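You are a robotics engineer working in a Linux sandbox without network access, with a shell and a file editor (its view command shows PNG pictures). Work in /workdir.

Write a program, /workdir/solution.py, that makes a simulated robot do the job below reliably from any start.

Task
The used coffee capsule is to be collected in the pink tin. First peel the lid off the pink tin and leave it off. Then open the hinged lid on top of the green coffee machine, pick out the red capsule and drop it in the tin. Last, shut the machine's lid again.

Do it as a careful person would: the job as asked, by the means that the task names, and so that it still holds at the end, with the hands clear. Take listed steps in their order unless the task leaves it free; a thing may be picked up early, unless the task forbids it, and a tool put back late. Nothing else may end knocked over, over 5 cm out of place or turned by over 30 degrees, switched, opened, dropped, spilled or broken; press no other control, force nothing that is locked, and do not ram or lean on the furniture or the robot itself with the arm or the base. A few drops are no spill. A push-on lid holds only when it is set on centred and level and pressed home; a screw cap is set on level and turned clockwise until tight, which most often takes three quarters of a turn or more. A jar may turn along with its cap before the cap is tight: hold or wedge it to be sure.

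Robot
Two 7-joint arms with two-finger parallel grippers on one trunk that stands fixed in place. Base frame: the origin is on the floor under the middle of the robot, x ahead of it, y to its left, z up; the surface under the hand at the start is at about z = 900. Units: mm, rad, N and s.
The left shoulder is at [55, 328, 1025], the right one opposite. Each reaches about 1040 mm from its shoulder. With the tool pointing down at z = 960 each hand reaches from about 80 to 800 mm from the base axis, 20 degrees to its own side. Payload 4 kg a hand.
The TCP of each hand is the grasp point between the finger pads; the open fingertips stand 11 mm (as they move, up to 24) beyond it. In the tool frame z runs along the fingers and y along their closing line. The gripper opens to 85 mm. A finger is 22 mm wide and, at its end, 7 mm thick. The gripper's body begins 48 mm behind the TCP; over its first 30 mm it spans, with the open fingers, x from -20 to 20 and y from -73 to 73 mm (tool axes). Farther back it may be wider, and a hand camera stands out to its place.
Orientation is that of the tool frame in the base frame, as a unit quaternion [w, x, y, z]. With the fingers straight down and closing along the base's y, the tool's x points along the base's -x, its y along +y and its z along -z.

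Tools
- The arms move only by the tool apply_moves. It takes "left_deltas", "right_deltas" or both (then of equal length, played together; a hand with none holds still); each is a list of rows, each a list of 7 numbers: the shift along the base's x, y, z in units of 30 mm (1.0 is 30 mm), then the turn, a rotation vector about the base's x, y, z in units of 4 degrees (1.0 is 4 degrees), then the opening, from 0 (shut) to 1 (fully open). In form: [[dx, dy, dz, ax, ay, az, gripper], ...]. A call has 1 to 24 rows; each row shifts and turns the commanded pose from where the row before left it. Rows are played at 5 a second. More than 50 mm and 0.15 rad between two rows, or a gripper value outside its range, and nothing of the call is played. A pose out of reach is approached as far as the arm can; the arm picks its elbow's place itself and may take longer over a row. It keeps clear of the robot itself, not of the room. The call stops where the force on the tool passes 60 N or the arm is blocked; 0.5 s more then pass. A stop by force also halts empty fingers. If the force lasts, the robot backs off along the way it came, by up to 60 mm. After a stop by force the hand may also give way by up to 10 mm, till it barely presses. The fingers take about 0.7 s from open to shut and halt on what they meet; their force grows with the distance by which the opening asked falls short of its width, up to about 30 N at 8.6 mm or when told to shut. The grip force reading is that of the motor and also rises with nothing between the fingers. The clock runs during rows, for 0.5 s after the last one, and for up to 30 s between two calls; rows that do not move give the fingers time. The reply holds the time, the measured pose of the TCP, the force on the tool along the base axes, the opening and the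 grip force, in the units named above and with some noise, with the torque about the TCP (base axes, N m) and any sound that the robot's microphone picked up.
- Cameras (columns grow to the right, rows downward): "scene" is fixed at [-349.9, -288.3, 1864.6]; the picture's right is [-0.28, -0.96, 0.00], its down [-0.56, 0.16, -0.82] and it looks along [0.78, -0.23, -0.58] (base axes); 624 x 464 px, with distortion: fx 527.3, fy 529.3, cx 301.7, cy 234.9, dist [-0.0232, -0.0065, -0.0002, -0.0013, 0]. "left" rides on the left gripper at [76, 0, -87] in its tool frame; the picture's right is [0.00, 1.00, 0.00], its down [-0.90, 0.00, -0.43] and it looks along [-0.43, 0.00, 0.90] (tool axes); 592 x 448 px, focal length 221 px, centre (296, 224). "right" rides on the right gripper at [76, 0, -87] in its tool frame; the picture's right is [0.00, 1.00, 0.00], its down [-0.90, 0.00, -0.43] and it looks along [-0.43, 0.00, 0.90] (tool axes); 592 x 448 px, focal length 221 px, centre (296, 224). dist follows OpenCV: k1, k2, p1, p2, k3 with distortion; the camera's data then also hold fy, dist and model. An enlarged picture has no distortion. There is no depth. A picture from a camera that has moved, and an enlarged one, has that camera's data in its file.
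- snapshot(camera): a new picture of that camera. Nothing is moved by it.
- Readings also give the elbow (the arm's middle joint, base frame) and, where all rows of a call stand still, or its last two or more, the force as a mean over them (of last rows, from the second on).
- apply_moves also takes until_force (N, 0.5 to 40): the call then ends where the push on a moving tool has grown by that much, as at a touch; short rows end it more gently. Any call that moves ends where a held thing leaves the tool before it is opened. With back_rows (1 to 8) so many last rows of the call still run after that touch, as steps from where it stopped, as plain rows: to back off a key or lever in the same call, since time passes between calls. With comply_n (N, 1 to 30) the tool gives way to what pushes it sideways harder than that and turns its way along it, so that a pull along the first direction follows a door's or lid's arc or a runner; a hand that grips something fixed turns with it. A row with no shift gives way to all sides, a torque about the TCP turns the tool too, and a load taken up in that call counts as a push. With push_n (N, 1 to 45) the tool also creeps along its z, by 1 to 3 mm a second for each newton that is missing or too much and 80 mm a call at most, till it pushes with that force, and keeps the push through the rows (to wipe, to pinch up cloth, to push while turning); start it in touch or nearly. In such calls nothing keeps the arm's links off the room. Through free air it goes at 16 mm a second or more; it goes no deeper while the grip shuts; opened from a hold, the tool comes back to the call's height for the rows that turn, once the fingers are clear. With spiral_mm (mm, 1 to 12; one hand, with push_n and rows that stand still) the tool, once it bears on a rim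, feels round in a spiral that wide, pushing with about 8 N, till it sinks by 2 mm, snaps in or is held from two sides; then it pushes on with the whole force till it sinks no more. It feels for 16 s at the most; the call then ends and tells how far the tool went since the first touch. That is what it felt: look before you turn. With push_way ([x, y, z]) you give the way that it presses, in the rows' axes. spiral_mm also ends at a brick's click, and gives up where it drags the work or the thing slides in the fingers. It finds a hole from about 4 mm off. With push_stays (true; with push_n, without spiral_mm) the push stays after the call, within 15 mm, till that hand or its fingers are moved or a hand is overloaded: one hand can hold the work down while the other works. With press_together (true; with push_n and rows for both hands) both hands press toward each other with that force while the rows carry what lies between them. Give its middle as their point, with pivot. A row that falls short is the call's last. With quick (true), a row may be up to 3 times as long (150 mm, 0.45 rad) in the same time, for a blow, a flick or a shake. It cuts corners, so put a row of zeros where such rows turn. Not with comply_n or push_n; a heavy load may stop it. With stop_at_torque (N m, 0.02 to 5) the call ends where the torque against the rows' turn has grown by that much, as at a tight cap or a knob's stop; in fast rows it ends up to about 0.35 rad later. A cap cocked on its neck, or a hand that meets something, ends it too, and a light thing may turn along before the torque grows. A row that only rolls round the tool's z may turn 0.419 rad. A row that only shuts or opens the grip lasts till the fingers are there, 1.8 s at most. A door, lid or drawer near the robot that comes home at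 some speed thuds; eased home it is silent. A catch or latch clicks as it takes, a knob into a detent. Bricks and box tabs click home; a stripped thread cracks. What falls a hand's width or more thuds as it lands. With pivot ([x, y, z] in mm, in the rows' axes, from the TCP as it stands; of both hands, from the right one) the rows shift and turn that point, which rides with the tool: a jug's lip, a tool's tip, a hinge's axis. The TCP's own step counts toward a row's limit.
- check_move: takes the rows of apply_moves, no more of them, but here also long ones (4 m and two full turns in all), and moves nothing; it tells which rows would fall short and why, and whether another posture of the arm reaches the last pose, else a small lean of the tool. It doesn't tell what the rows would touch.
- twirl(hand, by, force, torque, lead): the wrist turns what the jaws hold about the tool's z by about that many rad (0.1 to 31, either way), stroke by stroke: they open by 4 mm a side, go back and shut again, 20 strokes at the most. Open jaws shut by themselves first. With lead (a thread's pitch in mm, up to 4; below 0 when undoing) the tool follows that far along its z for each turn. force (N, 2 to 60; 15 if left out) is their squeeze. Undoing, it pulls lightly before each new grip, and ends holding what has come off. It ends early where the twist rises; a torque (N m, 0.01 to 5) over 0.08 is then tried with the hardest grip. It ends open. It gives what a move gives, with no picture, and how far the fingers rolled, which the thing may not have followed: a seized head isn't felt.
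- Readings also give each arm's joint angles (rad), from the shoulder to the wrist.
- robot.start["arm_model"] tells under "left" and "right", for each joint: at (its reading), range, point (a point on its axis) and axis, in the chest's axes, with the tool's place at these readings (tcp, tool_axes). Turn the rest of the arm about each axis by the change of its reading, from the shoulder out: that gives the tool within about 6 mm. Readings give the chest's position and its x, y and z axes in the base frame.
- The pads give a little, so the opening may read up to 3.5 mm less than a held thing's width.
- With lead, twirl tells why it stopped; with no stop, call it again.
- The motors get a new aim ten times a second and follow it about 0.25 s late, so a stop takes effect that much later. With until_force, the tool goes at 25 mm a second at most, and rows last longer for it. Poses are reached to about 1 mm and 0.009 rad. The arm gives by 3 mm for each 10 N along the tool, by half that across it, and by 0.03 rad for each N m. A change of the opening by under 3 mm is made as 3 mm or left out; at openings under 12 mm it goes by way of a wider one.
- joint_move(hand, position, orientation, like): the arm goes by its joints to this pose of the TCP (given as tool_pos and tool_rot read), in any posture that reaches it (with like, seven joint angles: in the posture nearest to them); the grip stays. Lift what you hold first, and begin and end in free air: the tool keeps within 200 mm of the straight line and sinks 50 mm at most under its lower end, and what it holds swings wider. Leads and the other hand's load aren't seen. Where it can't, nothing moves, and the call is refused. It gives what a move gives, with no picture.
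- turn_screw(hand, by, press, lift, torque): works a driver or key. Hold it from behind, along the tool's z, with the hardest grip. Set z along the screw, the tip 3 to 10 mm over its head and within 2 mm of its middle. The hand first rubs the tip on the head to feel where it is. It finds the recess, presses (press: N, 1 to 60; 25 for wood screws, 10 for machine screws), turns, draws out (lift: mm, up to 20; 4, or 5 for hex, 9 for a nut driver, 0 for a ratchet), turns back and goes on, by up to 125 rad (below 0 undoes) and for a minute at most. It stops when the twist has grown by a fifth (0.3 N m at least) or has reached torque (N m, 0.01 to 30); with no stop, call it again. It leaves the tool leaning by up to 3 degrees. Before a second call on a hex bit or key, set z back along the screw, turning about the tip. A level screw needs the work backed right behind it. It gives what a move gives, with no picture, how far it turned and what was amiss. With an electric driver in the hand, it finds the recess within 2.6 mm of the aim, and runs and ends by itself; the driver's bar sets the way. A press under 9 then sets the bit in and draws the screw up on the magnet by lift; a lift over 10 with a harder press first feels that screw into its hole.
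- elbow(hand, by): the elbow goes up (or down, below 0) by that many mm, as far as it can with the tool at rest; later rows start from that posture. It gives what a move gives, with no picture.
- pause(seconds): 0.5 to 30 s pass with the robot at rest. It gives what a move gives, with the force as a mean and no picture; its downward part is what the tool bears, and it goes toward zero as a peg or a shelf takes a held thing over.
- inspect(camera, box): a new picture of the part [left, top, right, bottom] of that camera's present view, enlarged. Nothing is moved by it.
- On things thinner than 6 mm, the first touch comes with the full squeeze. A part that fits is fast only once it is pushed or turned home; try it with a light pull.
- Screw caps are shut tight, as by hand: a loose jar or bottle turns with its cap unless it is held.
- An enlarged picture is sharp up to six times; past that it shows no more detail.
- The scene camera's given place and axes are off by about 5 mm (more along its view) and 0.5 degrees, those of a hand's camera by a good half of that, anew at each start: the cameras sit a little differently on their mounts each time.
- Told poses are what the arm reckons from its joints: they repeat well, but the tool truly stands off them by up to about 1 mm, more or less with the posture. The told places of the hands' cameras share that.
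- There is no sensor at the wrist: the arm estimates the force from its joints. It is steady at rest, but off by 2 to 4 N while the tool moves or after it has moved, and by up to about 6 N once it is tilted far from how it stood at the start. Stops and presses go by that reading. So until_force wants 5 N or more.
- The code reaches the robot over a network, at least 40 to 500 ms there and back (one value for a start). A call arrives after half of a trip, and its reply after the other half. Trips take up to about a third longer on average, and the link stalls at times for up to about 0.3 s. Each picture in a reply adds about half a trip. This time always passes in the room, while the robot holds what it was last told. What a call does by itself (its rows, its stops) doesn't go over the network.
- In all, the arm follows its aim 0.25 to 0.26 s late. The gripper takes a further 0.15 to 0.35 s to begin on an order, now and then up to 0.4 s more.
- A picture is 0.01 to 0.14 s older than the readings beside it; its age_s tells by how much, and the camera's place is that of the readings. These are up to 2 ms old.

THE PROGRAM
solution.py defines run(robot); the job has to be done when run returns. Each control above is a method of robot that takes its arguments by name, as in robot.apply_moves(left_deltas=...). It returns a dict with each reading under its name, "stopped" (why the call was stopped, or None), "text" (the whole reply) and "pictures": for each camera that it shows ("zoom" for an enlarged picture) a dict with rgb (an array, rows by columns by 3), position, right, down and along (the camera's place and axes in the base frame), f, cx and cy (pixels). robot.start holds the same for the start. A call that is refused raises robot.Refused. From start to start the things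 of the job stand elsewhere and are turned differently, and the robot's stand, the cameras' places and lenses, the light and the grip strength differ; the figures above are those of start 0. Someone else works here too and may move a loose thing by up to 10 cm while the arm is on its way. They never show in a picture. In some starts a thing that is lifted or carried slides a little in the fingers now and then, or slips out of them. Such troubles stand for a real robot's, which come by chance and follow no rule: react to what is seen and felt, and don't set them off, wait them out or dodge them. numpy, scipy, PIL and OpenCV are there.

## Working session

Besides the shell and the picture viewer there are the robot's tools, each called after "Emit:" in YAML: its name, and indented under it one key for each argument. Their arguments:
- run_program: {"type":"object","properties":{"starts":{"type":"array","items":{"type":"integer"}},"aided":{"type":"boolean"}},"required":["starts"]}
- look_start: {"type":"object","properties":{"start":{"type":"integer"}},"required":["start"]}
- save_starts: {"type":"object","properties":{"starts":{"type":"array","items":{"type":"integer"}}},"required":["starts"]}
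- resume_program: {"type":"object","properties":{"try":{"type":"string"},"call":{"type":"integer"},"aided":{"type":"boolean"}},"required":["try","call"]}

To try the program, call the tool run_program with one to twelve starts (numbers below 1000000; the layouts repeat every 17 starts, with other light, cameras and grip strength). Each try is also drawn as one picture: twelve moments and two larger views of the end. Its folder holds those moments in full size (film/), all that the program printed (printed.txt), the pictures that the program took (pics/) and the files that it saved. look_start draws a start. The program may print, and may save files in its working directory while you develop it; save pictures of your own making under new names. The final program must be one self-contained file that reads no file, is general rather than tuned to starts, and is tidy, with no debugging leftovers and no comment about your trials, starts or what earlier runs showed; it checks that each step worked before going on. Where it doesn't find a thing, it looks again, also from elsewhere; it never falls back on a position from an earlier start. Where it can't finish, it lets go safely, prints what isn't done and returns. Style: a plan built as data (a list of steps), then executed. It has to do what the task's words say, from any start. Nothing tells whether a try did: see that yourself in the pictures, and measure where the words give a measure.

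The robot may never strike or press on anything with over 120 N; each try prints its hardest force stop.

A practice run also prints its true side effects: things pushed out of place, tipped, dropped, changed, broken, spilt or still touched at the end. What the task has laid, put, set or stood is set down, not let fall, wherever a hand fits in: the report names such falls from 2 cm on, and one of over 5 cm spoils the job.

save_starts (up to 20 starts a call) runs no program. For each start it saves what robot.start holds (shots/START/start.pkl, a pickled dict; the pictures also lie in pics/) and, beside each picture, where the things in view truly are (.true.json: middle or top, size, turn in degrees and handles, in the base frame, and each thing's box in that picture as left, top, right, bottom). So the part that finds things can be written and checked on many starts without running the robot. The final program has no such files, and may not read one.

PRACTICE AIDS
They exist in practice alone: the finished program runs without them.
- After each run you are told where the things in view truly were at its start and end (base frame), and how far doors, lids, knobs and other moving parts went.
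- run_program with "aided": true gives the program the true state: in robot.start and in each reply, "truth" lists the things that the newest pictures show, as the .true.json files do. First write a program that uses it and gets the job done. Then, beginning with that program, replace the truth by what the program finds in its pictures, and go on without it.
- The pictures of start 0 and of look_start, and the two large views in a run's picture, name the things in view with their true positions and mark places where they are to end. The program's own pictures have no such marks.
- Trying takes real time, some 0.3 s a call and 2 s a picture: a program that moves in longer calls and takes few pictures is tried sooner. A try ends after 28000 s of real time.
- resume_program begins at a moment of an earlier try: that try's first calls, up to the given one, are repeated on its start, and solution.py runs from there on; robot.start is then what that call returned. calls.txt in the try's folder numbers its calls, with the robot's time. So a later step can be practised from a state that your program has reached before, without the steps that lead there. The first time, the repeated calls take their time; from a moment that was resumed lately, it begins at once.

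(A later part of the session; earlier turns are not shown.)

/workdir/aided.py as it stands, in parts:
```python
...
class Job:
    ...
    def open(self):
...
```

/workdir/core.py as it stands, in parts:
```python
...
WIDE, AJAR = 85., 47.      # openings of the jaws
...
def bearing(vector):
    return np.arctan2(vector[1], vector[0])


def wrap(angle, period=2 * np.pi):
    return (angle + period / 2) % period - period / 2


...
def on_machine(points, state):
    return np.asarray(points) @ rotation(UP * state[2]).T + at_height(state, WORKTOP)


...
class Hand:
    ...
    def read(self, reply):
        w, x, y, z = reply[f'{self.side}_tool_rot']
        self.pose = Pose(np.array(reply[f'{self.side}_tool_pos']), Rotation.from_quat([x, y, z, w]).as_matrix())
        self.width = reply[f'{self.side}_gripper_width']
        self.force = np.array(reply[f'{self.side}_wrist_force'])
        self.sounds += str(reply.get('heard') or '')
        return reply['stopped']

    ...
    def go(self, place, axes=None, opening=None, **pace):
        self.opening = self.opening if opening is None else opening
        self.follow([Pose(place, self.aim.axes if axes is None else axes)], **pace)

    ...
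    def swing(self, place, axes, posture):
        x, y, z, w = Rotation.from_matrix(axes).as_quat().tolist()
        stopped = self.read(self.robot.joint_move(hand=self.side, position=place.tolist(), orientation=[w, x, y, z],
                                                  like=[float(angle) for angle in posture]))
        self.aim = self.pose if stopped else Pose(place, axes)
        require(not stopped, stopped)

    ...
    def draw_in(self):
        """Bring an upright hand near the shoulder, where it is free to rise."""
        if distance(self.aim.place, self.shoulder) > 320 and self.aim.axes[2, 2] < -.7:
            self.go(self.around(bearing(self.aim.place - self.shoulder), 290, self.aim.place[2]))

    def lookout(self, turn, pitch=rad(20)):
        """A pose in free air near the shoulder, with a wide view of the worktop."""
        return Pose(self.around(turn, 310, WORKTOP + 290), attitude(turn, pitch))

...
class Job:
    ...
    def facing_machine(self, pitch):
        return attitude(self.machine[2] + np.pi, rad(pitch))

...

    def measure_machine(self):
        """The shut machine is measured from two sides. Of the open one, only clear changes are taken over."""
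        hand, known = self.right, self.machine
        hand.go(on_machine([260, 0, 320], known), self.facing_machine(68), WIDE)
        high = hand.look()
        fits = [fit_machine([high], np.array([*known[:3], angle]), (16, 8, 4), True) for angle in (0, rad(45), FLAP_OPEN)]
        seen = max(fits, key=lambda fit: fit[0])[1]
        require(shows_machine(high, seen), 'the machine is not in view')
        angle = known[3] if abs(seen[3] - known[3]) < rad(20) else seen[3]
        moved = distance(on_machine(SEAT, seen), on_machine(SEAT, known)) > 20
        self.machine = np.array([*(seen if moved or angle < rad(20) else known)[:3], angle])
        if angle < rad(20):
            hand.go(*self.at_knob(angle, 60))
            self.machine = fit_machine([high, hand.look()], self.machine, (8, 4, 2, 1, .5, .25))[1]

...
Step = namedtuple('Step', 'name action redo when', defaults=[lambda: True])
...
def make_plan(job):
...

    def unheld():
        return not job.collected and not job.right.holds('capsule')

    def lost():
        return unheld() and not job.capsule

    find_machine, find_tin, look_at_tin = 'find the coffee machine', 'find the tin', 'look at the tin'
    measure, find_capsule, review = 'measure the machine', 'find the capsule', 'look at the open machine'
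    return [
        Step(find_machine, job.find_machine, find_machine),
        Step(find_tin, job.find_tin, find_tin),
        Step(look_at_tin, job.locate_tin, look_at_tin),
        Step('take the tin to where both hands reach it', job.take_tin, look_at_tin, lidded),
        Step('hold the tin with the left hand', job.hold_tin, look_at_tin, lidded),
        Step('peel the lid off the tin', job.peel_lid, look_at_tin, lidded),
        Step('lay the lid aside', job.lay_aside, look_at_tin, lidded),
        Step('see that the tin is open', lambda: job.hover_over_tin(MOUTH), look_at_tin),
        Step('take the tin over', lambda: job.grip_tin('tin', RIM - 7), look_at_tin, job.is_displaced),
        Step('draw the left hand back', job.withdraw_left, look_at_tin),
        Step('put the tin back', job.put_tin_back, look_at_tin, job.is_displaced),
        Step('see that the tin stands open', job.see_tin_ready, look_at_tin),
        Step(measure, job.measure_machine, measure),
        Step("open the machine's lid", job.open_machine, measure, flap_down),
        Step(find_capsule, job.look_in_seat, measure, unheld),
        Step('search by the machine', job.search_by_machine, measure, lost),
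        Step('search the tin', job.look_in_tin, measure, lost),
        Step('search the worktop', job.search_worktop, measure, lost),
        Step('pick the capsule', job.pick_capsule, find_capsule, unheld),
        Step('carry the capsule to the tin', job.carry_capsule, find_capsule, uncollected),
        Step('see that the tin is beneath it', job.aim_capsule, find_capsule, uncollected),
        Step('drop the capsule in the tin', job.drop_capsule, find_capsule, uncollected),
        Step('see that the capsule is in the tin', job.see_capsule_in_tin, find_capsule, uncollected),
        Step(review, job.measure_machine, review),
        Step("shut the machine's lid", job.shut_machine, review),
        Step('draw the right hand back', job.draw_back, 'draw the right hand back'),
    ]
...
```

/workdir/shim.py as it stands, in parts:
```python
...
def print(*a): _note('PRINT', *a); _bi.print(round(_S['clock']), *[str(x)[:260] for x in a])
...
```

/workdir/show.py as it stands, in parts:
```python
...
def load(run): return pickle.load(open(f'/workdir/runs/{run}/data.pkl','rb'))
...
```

```bash
cd /workdir && cat > qs.py <<'E'
import glob,re,sys
for f in sorted(sum([glob.glob(f'/workdir/runs/{g}_start*/log.txt') for g in sys.argv[1:]],[]), key=lambda f:(int(f.split('start')[1].split('/')[0])%17,f)):
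    L=open(f).read().split('\n'); out=[]; step=''; prev=''; got=set()
    for l in L:
        if l.startswith('STEP'): step=l[5:]
        m=re.match(r'\s+(\d+) r ([\d.]+) \[([^\]]*)\] F \[([^\]]*)\] w ([\d.]+) q \[([^\]]*)\]',l)
        if m:
            q=' '.join(m[6].split())
            for s in ('measure the','pick the','look at the open','shut the'):
                if step.startswith(s) and s not in got:
                    got.add(s)
                    if s=='measure the': out.append(prev)
                    out.append(q)
            prev=q
    n=int(f.split('start')[1].split('/')[0])
    print(n%17,f.split('/')[-2],' | '.join(out))
E
python qs.py 022 023 024 025 026 027 028 029 | cut -c1-220; python - <<'E'
import pickle
s=pickle.load(open('/workdir/shots/4/start.pkl','rb')); print(s['arm_model']['right']['range'])
E
```

```text
0 027_start51 -0.9 -0.3 -0.1 2.1 -0.1 1. 0.1 | -2. -0.6 -1.7 1.6 0.4 0.6 -1.1 | -2.5 -1.2 -1.7 1.6 0.2 -0. -1.4 | -2. -0.8 -1.5 1.6 -0.1 0.6 -0.7 | -2.5 -0.8 -1.7 1.3 -0.2 0.4 -0.6
0 029_start85 -0.9 -0.3 -0.1 2. -0.1 1. 0.1 | -2. -0.6 -1.8 1.6 0.5 0.6 -1.2 | -2.5 -1.2 -1.7 1.6 0.4 -0.1 -1.6 | -0.1 0.3 -0.6 1.6 1.4 1.3 -1.8 | -0.2 0.5 -0.5 1.3 1.7 1. -1.7
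1 026_start35 -0.8 -0.2 0.2 2. 0.1 1. -0.1 | -0.6 0.3 -1. 1.8 1.5 1.2 -1.8 | -0.5 0.7 -0.7 1.8 2.3 1.3 -2.3 | -1.8 -0.6 -1.5 1.8 0.2 0.4 -0.9 | -2.5 -0.7 -1.8 1.5 0.2 0.2 -0.8
1 027_start52 -0.9 -0.3 0. 2. -0. 1. 0. | -1.8 -0.5 -1.6 1.8 0.6 0.4 -1.2 | -2.5 -1.2 -1.6 1.7 0.4 -0.3 -1.6 | -1.9 -0.6 -1.5 1.8 0.2 0.4 -0.9 | -2.5 -0.7 -1.8 1.5 0.1 0.2 -0.8
1 029_start86 -0.8 -0.2 0.1 2. 0. 1. -0. | -0.7 0.3 -1.2 1.8 1.5 1.3 -1.8 | -0.5 0.8 -0.8 1.7 2.3 1.3 -2.2 | -0.5 0.3 -1. 1.8 1.5 1.3 -1.8 | -0.6 0.5 -0.8 1.5 1.8 1.1 -1.7
2 025_start36 -0.8 -0.6 -0.1 2.2 -0.1 1.2 0.2 | -2. -0.8 -1.5 1.6 -0.2 0.6 -0.6 | -2.5 -1.2 -1.7 1.6 -0.4 -0. -0.8 | 0. 0.3 -0.5 1.6 1.4 1.2 -1.8 | -0.1 0.5 -0.3 1.3 1.6 1. -1.7
2 027_start53 -0.8 -0.6 -0.1 2.2 -0.1 1.2 0.2 | -2. -0.8 -1.5 1.6 -0.2 0.6 -0.7 | -2.5 -1.2 -1.7 1.6 -0.4 -0. -0.8 | -2. -0.8 -1.4 1.6 -0.2 0.6 -0.6 | -2.5 -0.8 -1.6 1.3 -0.3 0.4 -0.6
2 029_start87 -0.8 -0.6 -0.1 2.2 -0.1 1.2 0.2 | -2. -0.8 -1.5 1.6 -0.2 0.6 -0.7 | -2.5 -1.2 -1.7 1.6 -0.4 -0. -0.8 | -0.1 0.3 -0.6 1.6 1.4 1.3 -1.8 | -0.2 0.5 -0.5 1.3 1.7 1.1 -1.7
3 025_start37 -0.9 -0.6 0. 2.2 0. 1.2 -0. | -2. -0.8 -1.5 1.5 -0.1 0.6 -0.8 | -2.5 -1.2 -1.7 1.6 -0.2 -0. -1. | -2. -1. -1.2 1.6 -0.8 0.7 -0.2 | -2.5 -1. -1.4 1.3 -0.9 0.5 -0.2
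3 026_start54 -0.7 -0.6 0.1 2.2 0.1 1.2 -0.2 | -2.1 -0.7 -1.8 1.4 0.3 0.7 -1.1 | -2.5 -1.2 -1.7 1.6 0.1 -0. -1.3 | -2. -0.5 -1.8 1.6 0.6 0.6 -1.2 | -2.5 -0.7 -2. 1.3 0.5 0.4 -1.2
4 027_start72 -1. -0.2 0.6 2. 0.2 1. -0.2 | -1.3 -0.2 -0.5 2. 1.3 0.8 -1.7 | -1.4 0.5 -0.4 2.1 2.5 1.1 -2.6 | -1.8 -0.3 -0.8 2.1 1.1 0.5 -1.5 | -1.9 0.2 -1. 1.8 1.9 0.7 -1.9
4 029_start89 -1.1 -0.2 0.5 2. 0.2 1. -0.2 | -1.3 -0.1 -0.5 2. 1.3 0.8 -1.7 | -1.5 0.5 -0.5 2.1 2.5 1.1 -2.6
5 025_start39 -0.8 -0. -0.2 1.9 -0. 1. 0. | -0.2 0.3 -0.7 1.6 1.5 1.3 -1.8 | -0.2 0.8 -0.5 1.6 2.1 1.2 -2.3
5 027_start56 -0.7 -0. -0.1 1.9 0. 1. -0. | -0.1 0.3 -0.7 1.6 1.4 1.2 -1.8 | -0.2 0.7 -0.4 1.6 2.1 1.2 -2.3 | -1.9 -0.7 -1.6 1.6 0.2 0.6 -1. | -2.5 -0.8 -1.8 1.3 0.2 0.4 -0.9
5 028_start73 -0.8 -0. -0.2 1.9 -0. 1. 0. | -0.2 0.3 -0.7 1.6 1.5 1.3 -1.8 | -0.2 0.8 -0.4 1.6 2.1 1.2 -2.3 | -2. -0.7 -1.5 1.6 0. 0.6 -0.8 | -2.5 -0.8 -1.7 1.3 -0. 0.3 -0.8
6 024_start23 -0.8 -0.1 -0.2 1.9 -0. 1. 0.1 | -0.1 0.4 -0.7 1.5 1.5 1.4 -1.8 | -0.2 0.8 -0.5 1.6 2.1 1.2 -2.3 | -0.2 0.4 -0.7 1.6 1.5 1.3 -1.8 | -0.3 0.5 -0.6 1.3 1.8 1.1 -1.7
6 025_start40 -0.8 -0.1 -0.2 1.9 -0. 1. 0. | -0.2 0.4 -0.8 1.6 1.5 1.4 -1.8 | -0.3 0.8 -0.5 1.6 2.2 1.2 -2.2 | -0.2 0.4 -0.7 1.6 1.5 1.3 -1.8 | -0.3 0.5 -0.6 1.3 1.8 1.1 -1.7
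6 027_start57 -0.8 -0.1 -0.2 1.9 -0. 1. 0. | -0.2 0.3 -0.8 1.6 1.5 1.3 -1.8 | -0.3 0.8 -0.5 1.6 2.2 1.2 -2.2 | -2. -0.7 -1.5 1.6 -0. 0.6 -0.8 | -2.5 -0.8 -1.7 1.3 -0.1 0.4 -0.7
6 028_start74 -0.8 -0.1 -0.2 1.9 -0. 1. 0. | -0.3 0.3 -0.8 1.7 1.5 1.3 -1.8 | -0.3 0.8 -0.6 1.6 2.2 1.3 -2.2 | 0.1 0.3 -0.3 1.6 1.4 1.2 -1.8 | -0.1 0.5 -0.2 1.3 1.6 0.9 -1.7
7 025_start41 -0.7 -0.2 -0.3 2. -0.1 1. 0.2 | -2. -0.6 -1.7 1.6 0.4 0.6 -1.1 | -2.5 -1.2 -1.7 1.6 0.3 -0. -1.5 | -0.1 0.4 -0.7 1.6 1.5 1.3 -1.8 | -0.3 0.5 -0.6 1.3 1.7 1.1 -1.7
7 027_start58 -0.7 -0.2 -0.3 2. -0.1 1. 0.1 | -0.2 0.5 -0.9 1.5 1.6 1.5 -1.8 | -0.3 0.8 -0.6 1.6 2.2 1.3 -2.2 | -2. -0.7 -1.6 1.6 0.1 0.6 -0.9 | -2.5 -0.8 -1.8 1.3 -0. 0.4 -0.8
7 028_start75 -0.7 -0.2 -0.3 2. -0.1 1. 0.2 | -1.9 -0.5 -1.7 1.6 0.5 0.5 -1.2 | -2.5 -1.2 -1.7 1.6 0.4 -0. -1.5 | 0.1 0.3 -0.4 1.6 1.4 1.2 -1.8 | -0.1 0.5 -0.3 1.3 1.6 1. -1.7
8 026_start42 -0.4 -0.1 -0.1 1.9 -0. 1. 0. | -0.1 0.3 -0.6 1.6 1.4 1.3 -1.8 | -0.2 0.7 -0.4 1.6 2.1 1.2 -2.3 | -2. -0.9 -1.3 1.6 -0.4 0.6 -0.5 | -2.5 -0.9 -1.6 1.3 -0.5 0.4 -0.4
8 027_start59 -0.6 -0.1 -0.3 1.9 -0.1 1. 0.1 | -0. 0.4 -0.7 1.5 1.5 1.4 -1.8 | -0.2 0.8 -0.4 1.6 2.1 1.2 -2.3 | -2. -0.7 -1.6 1.6 0.2 0.6 -1. | -2.5 -0.7 -1.8 1.3 0.2 0.4 -0.9
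8 028_start76 -0.7 -0.1 -0.4 1.9 -0.1 1. 0.1 | -0.2 0.4 -0.8 1.6 1.5 1.3 -1.8 | -0.2 0.8 -0.5 1.6 2.1 1.2 -2.3 | -2.1 -0.4 -2.1 1.6 0.8 0.7 -1.4 | -2.6 -0.6 -2.1 1.3 0.8 0.4 -1.3
9 026_start43 -0.4 -0.3 0.1 2. 0.1 1. -0.1 | -0.1 0.3 -0.6 1.6 1.4 1.3 -1.8 | -0.2 0.7 -0.4 1.6 2.1 1.2 -2.3 | -0.3 0.4 -0.9 1.6 1.6 1.4 -1.8 | -0.4 0.6 -0.8 1.3 1.9 1.2 -1.6
9 027_start60 -0.8 -0.3 -0.2 2. -0.1 1. 0.1 | -2. -0.5 -1.7 1.6 0.5 0.5 -1.2 | -2.5 -1.2 -1.7 1.6 0.4 -0. -1.6 | -2.2 -0.4 -2.3 1.6 1. 0.8 -1.5 | -2.6 -0.6 -2.3 1.3 1. 0.5 -1.5
9 028_start77 -0.9 -0.3 -0.2 2. -0.1 1. 0.1 | -2. -0.6 -1.8 1.5 0.4 0.7 -1.2 | -2.5 -1.2 -1.7 1.6 0.4 -0. -1.5
10 026_start44 -0.4 -0.3 -0.1 2. -0.1 1. 0.1 | -0.2 0.4 -0.8 1.6 1.5 1.3 -1.8 | -0.2 0.8 -0.5 1.6 2.1 1.2 -2.2 | -0.3 0.4 -1. 1.6 1.6 1.5 -1.8 | -0.4 0.6 -0.8 1.3 1.8 1.2 -1.6
10 027_start61 -0.6 -0.3 -0.1 2.1 -0. 1. 0.1 | -0.3 0.4 -1. 1.6 1.6 1.4 -1.8 | -0.3 0.8 -0.6 1.6 2.2 1.3 -2.2 | -2. -0.6 -1.8 1.6 0.5 0.6 -1.2 | -2.5 -0.7 -2. 1.3 0.4 0.4 -1.1
10 028_start78 -0.8 -0.3 -0.3 2. -0.2 1. 0.2 | -2. -0.7 -1.6 1.6 0.2 0.6 -1. | -2.5 -1.2 -1.7 1.6 0.1 -0. -1.2 | -2. -1. -1.3 1.6 -0.6 0.7 -0.3 | -2.5 -0.9 -1.5 1.3 -0.7 0.4 -0.3
11 026_start11 -0.6 -0.2 -0.1 2. -0.1 1. 0.1 | -0.4 0.3 -1. 1.7 1.5 1.3 -1.8 | -0.3 0.8 -0.6 1.6 2.2 1.3 -2.2 | -0.2 0.4 -0.8 1.6 1.5 1.4 -1.8 | -0.3 0.6 -0.7 1.3 1.8 1.1 -1.7
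11 028_start79 -0.7 -0.3 -0.2 2. -0.1 1. 0.1 | -0.4 0.4 -1. 1.6 1.6 1.4 -1.8 | -0.3 0.8 -0.7 1.6 2.2 1.3 -2.2 | -0.1 0.3 -0.6 1.6 1.4 1.3 -1.8 | -0.2 0.5 -0.4 1.3 1.7 1. -1.7
12 024_start29 -0.8 -0.2 -0.3 2. -0.1 1. 0.1 | -0.3 0.4 -0.9 1.6 1.5 1.4 -1.8 | -0.3 0.8 -0.6 1.6 2.2 1.3 -2.2 | -0.2 0.4 -0.8 1.6 1.5 1.4 -1.8 | -0.3 0.6 -0.7 1.3 1.8 1.1 -1.7
12 028_start80 -0.7 -0.2 -0.3 2. -0.1 1. 0.1 | -0.3 0.4 -0.9 1.6 1.5 1.4 -1.8 | -0.3 0.8 -0.6 1.6 2.2 1.3 -2.2
13 024_start30 -1. -0.7 0.1 2.2 0.1 1.3 -0.2 | -1.9 -0.8 -1.5 1.6 -0.1 0.5 -0.7 | -2.5 -1.2 -1.7 1.6 -0.3 -0. -0.9 | -1.9 -0.8 -1.5 1.6 -0.1 0.6 -0.8 | -2.4 -0.8 -1.7 1.3 -0.1 0.3 -0.7
13 025_start47 -1. -0.7 0.1 2.2 0.1 1.3 -0.2 | -2. -0.8 -1.5 1.6 -0.1 0.6 -0.7 | -2.5 -1.2 -1.7 1.6 -0.3 -0. -0.9 | -2. -1. -1.2 1.6 -0.7 0.7 -0.2 | -2.5 -1. -1.4 1.3 -0.9 0.5 -0.2
13 027_start64 -1. -0.7 0.1 2.2 0.1 1.3 -0.2 | -2. -0.8 -1.5 1.5 -0.1 0.7 -0.8 | -2.5 -1.2 -1.7 1.6 -0.3 -0. -0.9 | -2. -0.8 -1.5 1.6 -0.1 0.6 -0.7 | -2.5 -0.8 -1.7 1.3 -0.2 0.4 -0.6
13 029_start81 -1. -0.7 0.1 2.2 0.1 1.3 -0.2 | -1.9 -0.8 -1.5 1.6 -0.1 0.6 -0.7 | -2.5 -1.2 -1.7 1.6 -0.3 -0. -0.9
14 024_start31 -0.7 -0.2 -0.3 2. -0.1 1. 0.1 | -0.3 0.4 -0.9 1.6 1.5 1.4 -1.8 | -0.3 0.8 -0.6 1.6 2.2 1.3 -2.2 | -0.2 0.4 -0.8 1.6 1.5 1.4 -1.8 | -0.3 0.6 -0.7 1.3 1.8 1.1 -1.7
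14 027_start65 -0.7 -0.2 -0.3 2. -0.1 1. 0.1 | -0.2 0.4 -0.8 1.5 1.5 1.4 -1.8 | -0.3 0.8 -0.6 1.6 2.2 1.3 -2.2 | -1.9 -0.7 -1.6 1.6 0.1 0.6 -0.9 | -2.5 -0.8 -1.8 1.3 0. 0.4 -0.8
14 029_start82 -0.7 -0.2 -0.3 2. -0.1 1. 0.1 | -0.3 0.4 -0.9 1.6 1.5 1.3 -1.8 | -0.3 0.8 -0.6 1.6 2.2 1.3 -2.2 | -0.2 0.4 -0.8 1.6 1.5 1.4 -1.8 | -0.3 0.6 -0.7 1.3 1.8 1.1 -1.7
15 024_start32 -0.8 -0.2 -0.3 2. -0.1 1. 0.1 | -2. -0.6 -1.7 1.6 0.4 0.6 -1.1 | -2.5 -1.2 -1.7 1.6 0.3 -0. -1.5 | -2. -0.6 -1.7 1.6 0.4 0.6 -1.1 | -2.5 -0.7 -1.9 1.3 0.4 0.4 -1.1
15 029_start83 -0.3 -0.2 0.1 2. 0. 1. -0. | -0.1 0.3 -0.5 1.7 1.4 1.2 -1.8 | -0.2 0.7 -0.3 1.6 2.1 1.1 -2.3 | 0.2 0.3 -0.2 1.6 1.3 1.2 -1.8 | -0. 0.5 -0.1 1.3 1.6 0.9 -1.7
16 024_start33 -0.8 -0.4 -0.2 2.1 -0.1 1.1 0.2 | -1.9 -0.7 -1.6 1.6 0.2 0.5 -0.9 | -2.5 -1.2 -1.7 1.6 0. -0. -1.2 | -2. -0.7 -1.6 1.6 0.2 0.6 -1. | -2.5 -0.7 -1.8 1.3 0.2 0.4 -0.9
16 029_start84 -0.8 -0.4 -0.2 2.1 -0.1 1.1 0.2 | -1.9 -0.6 -1.6 1.6 0.2 0.5 -0.9 | -2.5 -1.2 -1.7 1.5 0. -0. -1.2 | 0.2 0.3 -0.2 1.6 1.3 1.2 -1.7 | 0. 0.5 -0.1 1.3 1.5 0.9 -1.7
[[-3.05433, 3.05433], [-2.19911, 2.19911], [-3.05433, 3.05433], [0.03491, 2.53073], [-3.05433, 3.05433], [-2.04204, 2.04204], [-3.05433, 3.05433]]
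```

```bash
cd /workdir && python - <<'E'
s=open('core.py').read()
s=s.replace('''    def measure_machine(self):
        """The shut machine is measured from two sides. Of the open one, only clear changes are taken over."""
        hand, known = self.right, self.machine
        hand.go(on_machine([260, 0, 320], known), self.facing_machine(68), WIDE)
''','''    def approach_machine(self):
        """Come before the machine by the joints, in a posture that has room for all the work on it."""
        hand = self.right
        place, axes = on_machine([260, 0, 320], self.machine), self.facing_machine(68)
        turn = bearing(place - hand.shoulder)
        side = np.sign(wrap(turn - bearing(axes[:, 2])))
        hand.draw_in()
        hand.go(*hand.lookout(turn), WIDE)
        hand.swing(place, axes, [turn, .3, -.6 * side, 1.7, 1.4 * side, 1.2, -1.8 * side])

    def measure_machine(self):
        """The shut machine is measured from two sides. Of the open one, only clear changes are taken over."""
        hand, known = self.right, self.machine
        self.approach_machine()
''')
s=s.replace("measure, find_capsule, review = 'measure the machine', 'find the capsule', 'look at the open machine'","measure, review = 'measure the machine', 'look at the open machine'")
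s=s.replace("Step(measure, job.measure_machine, measure),","Step(measure, job.measure_machine, measure, unheld),")
s=s.replace("Step(find_capsule, job.look_in_seat","Step('find the capsule', job.look_in_seat")
s=s.replace(", find_capsule, un",", measure, un")
open('core.py','w').write(s)
E
grep -n find_capsule core.py; sed -n '/return \[$/,/^    \]/p' core.py | tail -30
(cat core.py shim.py fault.py; cat <<'E'

def _faults(rnd): return [('pick the capsule','pick_capsule',4,rnd.random()*.3,.5,rnd.randrange(2))][:rnd.randrange(0,2)]
E
) > solution.py; python -c "import ast;ast.parse(open('solution.py').read())"
```

```text
    return [
        Step(find_machine, job.find_machine, find_machine),
        Step(find_tin, job.find_tin, find_tin),
        Step(look_at_tin, job.locate_tin, look_at_tin),
        Step('take the tin to where both hands reach it', job.take_tin, look_at_tin, lidded),
        Step('hold the tin with the left hand', job.hold_tin, look_at_tin, lidded),
        Step('peel the lid off the tin', job.peel_lid, look_at_tin, lidded),
        Step('lay the lid aside', job.lay_aside, look_at_tin, lidded),
        Step('see that the tin is open', lambda: job.hover_over_tin(MOUTH), look_at_tin),
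        Step('take the tin over', lambda: job.grip_tin('tin', RIM - 7), look_at_tin, job.is_displaced),
        Step('draw the left hand back', job.withdraw_left, look_at_tin),
        Step('put the tin back', job.put_tin_back, look_at_tin, job.is_displaced),
        Step('see that the tin stands open', job.see_tin_ready, look_at_tin),
        Step(measure, job.measure_machine, measure, unheld),
        Step("open the machine's lid", job.open_machine, measure, flap_down),
        Step('find the capsule', job.look_in_seat, measure, unheld),
        Step('search by the machine', job.search_by_machine, measure, lost),
        Step('search the tin', job.look_in_tin, measure, lost),
        Step('search the worktop', job.search_worktop, measure, lost),
        Step('pick the capsule', job.pick_capsule, measure, unheld),
        Step('carry the capsule to the tin', job.carry_capsule, measure, uncollected),
        Step('see that the tin is beneath it', job.aim_capsule, measure, uncollected),
        Step('drop the capsule in the tin', job.drop_capsule, measure, uncollected),
        Step('see that the capsule is in the tin', job.see_capsule_in_tin, measure, uncollected),
        Step(review, job.measure_machine, review),
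        Step("shut the machine's lid", job.shut_machine, review),
        Step('draw the right hand back', job.draw_back, 'draw the right hand back'),
    ]
```

Emit:
run_program:
  starts: [89,55,69,81,68,88]
  aided: true

```text
start 89: the program ran to its end; ended at 275 s after 120 calls; force stops 0; side effects: none; picture: runs/030_start89/film.png
truly, at the start (base frame, mm): capsule lid middle [208.0, -961.0, 1113.0], turned to -0.0 degrees (shut 0.0, open 95.0); waste knob middle [564.0, -240.0, 908.0], turned to -0.0 degrees (shut 0.0, open 70.0); tap spout middle [739.0, -480.0, 1148.0], turned to 0.0 degrees (shut -15.0, open 95.0); sink plug middle [527.0, -366.0, 752.0], turned -135.0 degrees; tap lever middle [726.0, -524.0, 1012.0], turned to 0.0 degrees (shut 0.0, open 30.0); tap temperature collar middle [738.0, -512.0, 963.0], turned to -0.0 degrees (shut -30.0, open 45.0)
truly, at the end (base frame, mm): tea tin middle [-13.0, -721.0, 956.0], turned 8.0 degrees; capsule lid middle [208.0, -961.0, 1113.0], turned to -0.0 degrees (shut 0.0, open 95.0);  coffee capsule middle [-14.0, -717.0, 917.0], turned -26.0 degrees; lid middle [268.0, -686.0, 909.0], turned -22.0 degrees; cup stand middle [210.0, -906.0, 920.0], turned 178.0 degrees; kitchen roll middle [375.0, -993.0, 1040.0], turned -135.0 degrees; large cup button middle [192.0, -1087.0, 1130.0], slid to -0.0 (shut 0.0, open 2.0); small cup button middle [216.0, -1088.0, 1130.0], slid to -0.0 (shut 0.0, open 2.0); coffee machine middle [205.0, -1046.0, 1014.0], turned 178.0 degrees; small white pot middle [176.0, -971.0, 1445.0], turned -135.0 degrees; charger cord middle [360.0, -1073.0, 1079.0]; slatted wooden block middle [509.0, -909.0, 1031.0], turned -136.0 degrees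; sweetener box middle [217.0, -1008.0, 1451.0], turned 150.0 degrees; honey jar middle [105.0, -974.0, 1471.0], turned 170.0 degrees; kitchen roll holder middle [375.0, -993.0, 1064.0], turned -149.0 degrees; small cream jug middle [267.0, -1031.0, 1455.0], turned -163.0 degrees
truly, parts that move: capsule lid turns from 0 (shut) to 95 (open) degrees: -0 at the start, -0 to 94.7 on the way, -0 at the end; waste knob turns from 0 (shut) to 70 (open) degrees: -0 at the start, -0 to -0 on the way, -0 at the end; tap spout turns from -15 (shut) to 95 (open) degrees: 0 at the start, 0 to 0 on the way, 0 at the end; tap lever turns from 0 (shut) to 30 (open) degrees: 0 at the start, 0 to 0 on the way, 0 at the end; tap temperature collar turns from -30 (shut) to 45 (open) degrees: -0 at the start, -0 to -0 on the way, -0 at the end; small cup button slides from 0 (shut) to 2 (open) mm: -0 at the start, -0 to -0 on the way, -0 at the end; large cup button slides from 0 (shut) to 2 (open) mm: -0 at the start, -0 to -0 on the way, -0 at the end; frother button slides from 0 (shut) to 2 (open) mm: -0 at the start, -0 to -0 on the way, -0 at the end
176 FAULT pick the capsule 0.25 [210.0, -965.1, 1115.8]
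183 Could not pick the capsule: the held thing left the tool (injected)
275 Done: the capsule is in the open tin and the machine's lid is shut.

start 55: the program ran to its end; ended at 223 s after 101 calls; force stops 0; side effects: none; picture: runs/030_start55/film.png
truly, at the start (base frame, mm): tea tin middle [-11.0, -721.0, 956.0], turned 9.0 degrees; capsule lid middle [208.0, -961.0, 1113.0], turned to -0.0 degrees (shut 0.0, open 95.0); lid middle [-11.0, -721.0, 1007.0], turned 9.0 degrees; cup stand middle [210.0, -906.0, 920.0], turned 178.0 degrees; teacup middle [-221.0, -779.0, 931.0], turned 161.0 degrees; coffee machine middle [205.0, -1046.0, 1014.0], turned 178.0 degrees; frother button middle [29.0, -1054.0, 954.0], slid to -0.0 (shut 0.0, open 2.0); frother lid middle [14.0, -1102.0, 1080.0], turned 163.0 degrees; espresso cup middle [-255.0, -921.0, 928.0], turned 171.0 degrees; small white pot middle [176.0, -971.0, 1445.0], turned -135.0 degrees; frother cord middle [-119.0, -1022.0, 909.0]
truly, at the end (base frame, mm): tea tin middle [-12.0, -726.0, 956.0], turned 10.0 degrees; capsule lid middle [208.0, -961.0, 1113.0], turned to -0.0 degrees (shut 0.0, open 95.0); lid middle [313.0, -716.0, 909.0], turned -8.0 degrees; cup stand middle [210.0, -906.0, 920.0], turned 178.0 degrees; kitchen roll middle [375.0, -993.0, 1040.0], turned -135.0 degrees; large cup button middle [192.0, -1087.0, 1130.0], slid to -0.0 (shut 0.0, open 2.0); small cup button middle [216.0, -1088.0, 1130.0], slid to -0.0 (shut 0.0, open 2.0); coffee machine middle [205.0, -1046.0, 1014.0], turned 178.0 degrees; small white pot middle [176.0, -971.0, 1445.0], turned -135.0 degrees; charger cord middle [360.0, -1073.0, 1079.0]; slatted wooden block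 middle [509.0, -909.0, 1031.0], turned -136.0 degrees; sweetener box middle [217.0, -1008.0, 1451.0], turned 150.0 degrees; honey jar middle [105.0, -974.0, 1471.0], turned 170.0 degrees; kitchen roll holder middle [375.0, -993.0, 1064.0], turned -149.0 degrees; small cream jug middle [267.0, -1031.0, 1455.0], turned -163.0 degrees; ristretto coffee capsule middle [217.0, -1008.0, 1482.0], turned -135.0 degrees
truly, parts that move: capsule lid turns from 0 (shut) to 95 (open) degrees: -0 at the start, -0 to 94.8 on the way, -0 at the end; frother button slides from 0 (shut) to 2 (open) mm: -0 at the start, -0 to -0 on the way, -0 at the end; tap spout turns from -15 (shut) to 95 (open) degrees: 0 at the start, 0 to 0 on the way, 0 at the end; tap lever turns from 0 (shut) to 30 (open) degrees: 0 at the start, 0 to 0 on the way, 0 at the end; waste knob turns from 0 (shut) to 70 (open) degrees: -0 at the start, -0 to -0 on the way, -0 at the end; small cup button slides from 0 (shut) to 2 (open) mm: -0 at the start, -0 to -0 on the way, -0 at the end; large cup button slides from 0 (shut) to 2 (open) mm: -0 at the start, -0 to -0 on the way, -0 at the end
223 Done: the capsule is in the open tin and the machine's lid is shut.

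start 69: the program ran to its end; ended at 243 s after 109 calls; force stops 0; side effects: none; picture: runs/030_start69/film.png
truly, at the start (base frame, mm): tea tin middle [273.0, -632.0, 956.0], turned 92.0 degrees; capsule lid middle [727.0, -582.0, 1113.0], turned to -0.0 degrees (shut 0.0, open 95.0); lid middle [273.0, -632.0, 1007.0], turned 92.0 degrees; teacup middle [276.0, -757.0, 931.0], turned -154.0 degrees; saucer middle [129.0, -787.0, 910.0], turned -164.0 degrees; waste knob middle [468.0, 179.0, 908.0], turned to -0.0 degrees (shut 0.0, open 70.0); mild roast coffee capsule middle [159.0, -933.0, 913.0], turned -90.0 degrees; espresso cup middle [260.0, -927.0, 928.0], turned 166.0 degrees; espresso cup middle [352.0, -881.0, 928.0], turned -144.0 degrees; ramekin middle [210.0, -817.0, 1456.0], turned -165.0 degrees; dark roast coffee capsule middle [99.0, -949.0, 913.0], turned -90.0 degrees; decaf coffee capsule middle [39.0, -966.0, 913.0], turned -90.0 degrees; mild roast coffee capsule middle [175.0, -992.0, 913.0], turned -90.0 degrees; strawberry jam jar middle [318.0, -798.0, 1484.0], turned -165.0 degrees; dark roast coffee capsule middle [115.0, -1009.0, 913.0], turned -90.0 degrees; tap spout middle [762.0, 133.0, 1148.0], turned to 0.0 degrees (shut -15.0, open 95.0)
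truly, at the end (base frame, mm): tea tin middle [277.0, -610.0, 956.0], turned 91.0 degrees; capsule lid middle [727.0, -582.0, 1113.0], turned to -0.0 degrees (shut 0.0, open 95.0); cup stand middle [689.0, -542.0, 920.0], turned -137.0 degrees; kitchen roll middle [867.0, -487.0, 1040.0], turned -90.0 degrees; waste knob middle [468.0, 179.0, 908.0], turned to -0.0 degrees (shut 0.0, open 70.0); small cup button middle [822.0, -666.0, 1130.0], slid to -0.0 (shut 0.0, open 2.0); large cup button middle [804.0, -683.0, 1130.0], slid to -0.0 (shut 0.0, open 2.0); coffee machine middle [785.0, -645.0, 1014.0], turned -137.0 degrees; small white pot middle [711.0, -612.0, 1445.0], turned -90.0 degrees; charger cord middle [914.0, -554.0, 1079.0]; slatted wooden block middle [903.0, -333.0, 1031.0], turned -91.0 degrees; sweetener box middle [766.0, -609.0, 1451.0], turned -165.0 degrees; honey jar middle [663.0, -665.0, 1471.0], turned -145.0 degrees; kitchen roll holder middle [867.0, -487.0, 1064.0], turned -104.0 degrees; small cream jug middle [818.0, -590.0, 1455.0], turned -118.0 degrees; ristretto coffee capsule middle [766.0, -609.0, 1482.0], turned -90.0 degrees
truly, parts that move: capsule lid turns from 0 (shut) to 95 (open) degrees: -0 at the start, -0 to 94.8 on the way, -0 at the end; waste knob turns from 0 (shut) to 70 (open) degrees: -0 at the start, -0 to -0 on the way, -0 at the end; tap spout turns from -15 (shut) to 95 (open) degrees: 0 at the start, 0 to 0 on the way, 0 at the end; small cup button slides from 0 (shut) to 2 (open) mm: -0 at the start, -0 to -0 on the way, -0 at the end; large cup button slides from 0 (shut) to 2 (open) mm: -0 at the start, -0 to -0 on the way, -0 at the end; frother button slides from 0 (shut) to 2 (open) mm: -0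 at the start, -0 to -0 on the way, -0 at the end
151 FAULT pick the capsule 0.17 [732.8, -586.6, 1117.0]
157 Could not pick the capsule: the held thing left the tool (injected)
243 Done: the capsule is in the open tin and the machine's lid is shut.

start 81: the program ran to its end; ended at 174 s after 89 calls; force stops 0; side effects: none; picture: runs/030_start81/film.png
truly, at the start (base frame, mm): tea tin middle [123.0, -521.0, 956.0], turned -104.0 degrees; capsule lid middle [777.0, -532.0, 1113.0], turned to -0.0 degrees (shut 0.0, open 95.0); lid middle [123.0, -521.0, 1007.0], turned -104.0 degrees; teacup middle [204.0, -707.0, 931.0], turned -154.0 degrees; saucer middle [57.0, -737.0, 910.0], turned -164.0 degrees; waste knob middle [518.0, 229.0, 908.0], turned to -0.0 degrees (shut 0.0, open 70.0); espresso cup middle [281.0, -831.0, 928.0], turned -144.0 degrees; espresso cup middle [189.0, -877.0, 928.0], turned 166.0 degrees; mild roast coffee capsule middle [87.0, -883.0, 913.0], turned -90.0 degrees; ramekin middle [260.0, -767.0, 1456.0], turned -165.0 degrees; dark roast coffee capsule middle [28.0, -899.0, 913.0], turned -90.0 degrees; mild roast coffee capsule middle [104.0, -942.0, 913.0], turned -90.0 degrees; decaf coffee capsule middle [-32.0, -916.0, 913.0], turned -90.0 degrees; dark roast coffee capsule middle [44.0, -959.0, 913.0], turned -90.0 degrees; strawberry jam jar middle [368.0, -748.0, 1484.0], turned -165.0 degrees; decaf coffee capsule middle [-16.0, -976.0, 913.0], turned -90.0 degrees
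truly, at the end (base frame, mm): tea tin middle [123.0, -522.0, 956.0], turned -120.0 degrees; capsule lid middle [777.0, -532.0, 1113.0], turned to -0.0 degrees (shut 0.0, open 95.0); cup stand middle [739.0, -492.0, 920.0], turned -137.0 degrees; kitchen roll middle [917.0, -437.0, 1040.0], turned -90.0 degrees; waste knob middle [518.0, 229.0, 908.0], turned to -0.0 degrees (shut 0.0, open 70.0); small cup button middle [872.0, -616.0, 1130.0], slid to -0.0 (shut 0.0, open 2.0); large cup button middle [854.0, -633.0, 1130.0], slid to -0.0 (shut 0.0, open 2.0); coffee machine middle [835.0, -595.0, 1014.0], turned -137.0 degrees; small white pot middle [761.0, -562.0, 1445.0], turned -90.0 degrees; charger cord middle [964.0, -504.0, 1079.0]; slatted wooden block middle [953.0, -283.0, 1031.0], turned -91.0 degrees; sweetener box middle [816.0, -559.0, 1451.0], turned -165.0 degrees; honey jar middle [713.0, -615.0, 1471.0], turned -145.0 degrees; kitchen roll holder middle [917.0, -437.0, 1064.0], turned -104.0 degrees; small cream jug middle [868.0, -540.0, 1455.0], turned -118.0 degrees; ristretto coffee capsule middle [816.0, -559.0, 1482.0], turned -90.0 degrees
truly, parts that move: capsule lid turns from 0 (shut) to 95 (open) degrees: -0 at the start, -0 to 94.6 on the way, -0 at the end; waste knob turns from 0 (shut) to 70 (open) degrees: -0 at the start, -0 to -0 on the way, -0 at the end; large cup button slides from 0 (shut) to 2 (open) mm: -0 at the start, -0 to -0 on the way, -0 at the end; small cup button slides from 0 (shut) to 2 (open) mm: -0 at the start, -0 to -0 on the way, -0 at the end; frother button slides from 0 (shut) to 2 (open) mm: -0 at the start, -0 to -0 on the way, -0 at the end
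174 Done: the capsule is in the open tin and the machine's lid is shut.

start 68: the program ran to its end; ended at 248 s after 108 calls; force stops 0; side effects: none; picture: runs/030_start68/film.png
truly, at the start (base frame, mm): tea tin middle [313.0, -572.0, 956.0], turned -69.0 degrees; capsule lid middle [777.0, -532.0, 1113.0], turned to -0.0 degrees (shut 0.0, open 95.0); lid middle [313.0, -572.0, 1007.0], turned -69.0 degrees; waste knob middle [518.0, 229.0, 908.0], turned to -0.0 degrees (shut 0.0, open 70.0)
truly, at the end (base frame, mm): tea tin middle [322.0, -574.0, 956.0], turned -69.0 degrees; capsule lid middle [777.0, -532.0, 1113.0], turned to -0.0 degrees (shut 0.0, open 95.0); cup stand middle [739.0, -492.0, 920.0], turned -137.0 degrees; kitchen roll middle [917.0, -437.0, 1040.0], turned -90.0 degrees; waste knob middle [518.0, 229.0, 908.0], turned to -0.0 degrees (shut 0.0, open 70.0); large cup button middle [854.0, -633.0, 1130.0], slid to -0.0 (shut 0.0, open 2.0); small cup button middle [872.0, -616.0, 1130.0], slid to -0.0 (shut 0.0, open 2.0); coffee machine middle [835.0, -595.0, 1014.0], turned -137.0 degrees; lid middle [466.0, -485.0, 909.0], turned -70.0 degrees; small white pot middle [761.0, -562.0, 1445.0], turned -90.0 degrees; charger cord middle [964.0, -504.0, 1079.0]; slatted wooden block middle [953.0, -283.0, 1031.0], turned -91.0 degrees; sweetener box middle [816.0, -559.0, 1451.0], turned -165.0 degrees; honey jar middle [713.0, -615.0, 1471.0], turned -145.0 degrees; kitchen roll holder middle [917.0, -437.0, 1064.0], turned -104.0 degrees; small cream jug middle [868.0, -540.0, 1455.0], turned -118.0 degrees
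truly, parts that move: capsule lid turns from 0 (shut) to 95 (open) degrees: -0 at the start, -0 to 95 on the way, -0 at the end; waste knob turns from 0 (shut) to 70 (open) degrees: -0 at the start, -0 to -0 on the way, -0 at the end; frother button slides from 0 (shut) to 2 (open) mm: -0 at the start, -0 to -0 on the way, -0 at the end; small cup button slides from 0 (shut) to 2 (open) mm: -0 at the start, -0 to -0 on the way, -0 at the end; large cup button slides from 0 (shut) to 2 (open) mm: -0 at the start, -0 to -0 on the way, -0 at the end
152 FAULT pick the capsule 0.11 [784.1, -535.7, 1113.3]
158 Could not pick the capsule: the held thing left the tool (injected)
248 Done: the capsule is in the open tin and the machine's lid is shut.

start 88: the program ran to its end; ended at 205 s after 102 calls; force stops 0; side effects: none; picture: runs/030_start88/film.png
truly, at the start (base frame, mm): tea tin middle [184.0, -525.0, 956.0], turned 121.0 degrees; capsule lid middle [777.0, -532.0, 1113.0], turned to -0.0 degrees (shut 0.0, open 95.0); lid middle [184.0, -525.0, 1007.0], turned 121.0 degrees; teacup middle [120.0, -707.0, 931.0], turned -154.0 degrees; espresso cup middle [196.0, -831.0, 928.0], turned -144.0 degrees; waste knob middle [518.0, 229.0, 908.0], turned to -0.0 degrees (shut 0.0, open 70.0); saucer middle [-27.0, -737.0, 910.0], turned -164.0 degrees; espresso cup middle [105.0, -877.0, 928.0], turned 166.0 degrees; ramekin middle [260.0, -767.0, 1456.0], turned -165.0 degrees; mild roast coffee capsule middle [3.0, -883.0, 913.0], turned -90.0 degrees; mild roast coffee capsule middle [20.0, -942.0, 913.0], turned -90.0 degrees; strawberry jam jar middle [368.0, -748.0, 1484.0], turned -165.0 degrees
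truly, at the end (base frame, mm): tea tin middle [183.0, -527.0, 956.0], turned 120.0 degrees; capsule lid middle [777.0, -532.0, 1113.0], turned to -0.0 degrees (shut 0.0, open 95.0); cup stand middle [739.0, -492.0, 920.0], turned -137.0 degrees; kitchen roll middle [917.0, -437.0, 1040.0], turned -90.0 degrees; waste knob middle [518.0, 229.0, 908.0], turned to -0.0 degrees (shut 0.0, open 70.0); large cup button middle [854.0, -633.0, 1130.0], slid to -0.0 (shut 0.0, open 2.0); small cup button middle [872.0, -616.0, 1130.0], slid to -0.0 (shut 0.0, open 2.0); coffee machine middle [835.0, -595.0, 1014.0], turned -137.0 degrees; small white pot middle [761.0, -562.0, 1445.0], turned -90.0 degrees; charger cord middle [964.0, -504.0, 1079.0]; slatted wooden block middle [953.0, -283.0, 1031.0], turned -91.0 degrees; sweetener box middle [816.0, -559.0, 1451.0], turned -165.0 degrees; honey jar middle [713.0, -615.0, 1471.0], turned -145.0 degrees; kitchen roll holder middle [917.0, -437.0, 1064.0], turned -104.0 degrees; small cream jug middle [868.0, -540.0, 1455.0], turned -118.0 degrees; ristretto coffee capsule middle [816.0, -559.0, 1482.0], turned -90.0 degrees
truly, parts that move: capsule lid turns from 0 (shut) to 95 (open) degrees: -0 at the start, -0 to 94.9 on the way, -0 at the end; waste knob turns from 0 (shut) to 70 (open) degrees: -0 at the start, -0 to -0 on the way, -0 at the end; small cup button slides from 0 (shut) to 2 (open) mm: -0 at the start, -0 to -0 on the way, -0 at the end; large cup button slides from 0 (shut) to 2 (open) mm: -0 at the start, -0 to -0 on the way, -0 at the end; frother button slides from 0 (shut) to 2 (open) mm: -0 at the start, -0 to -0 on the way, -0 at the end
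205 Done: the capsule is in the open tin and the machine's lid is shut.
```

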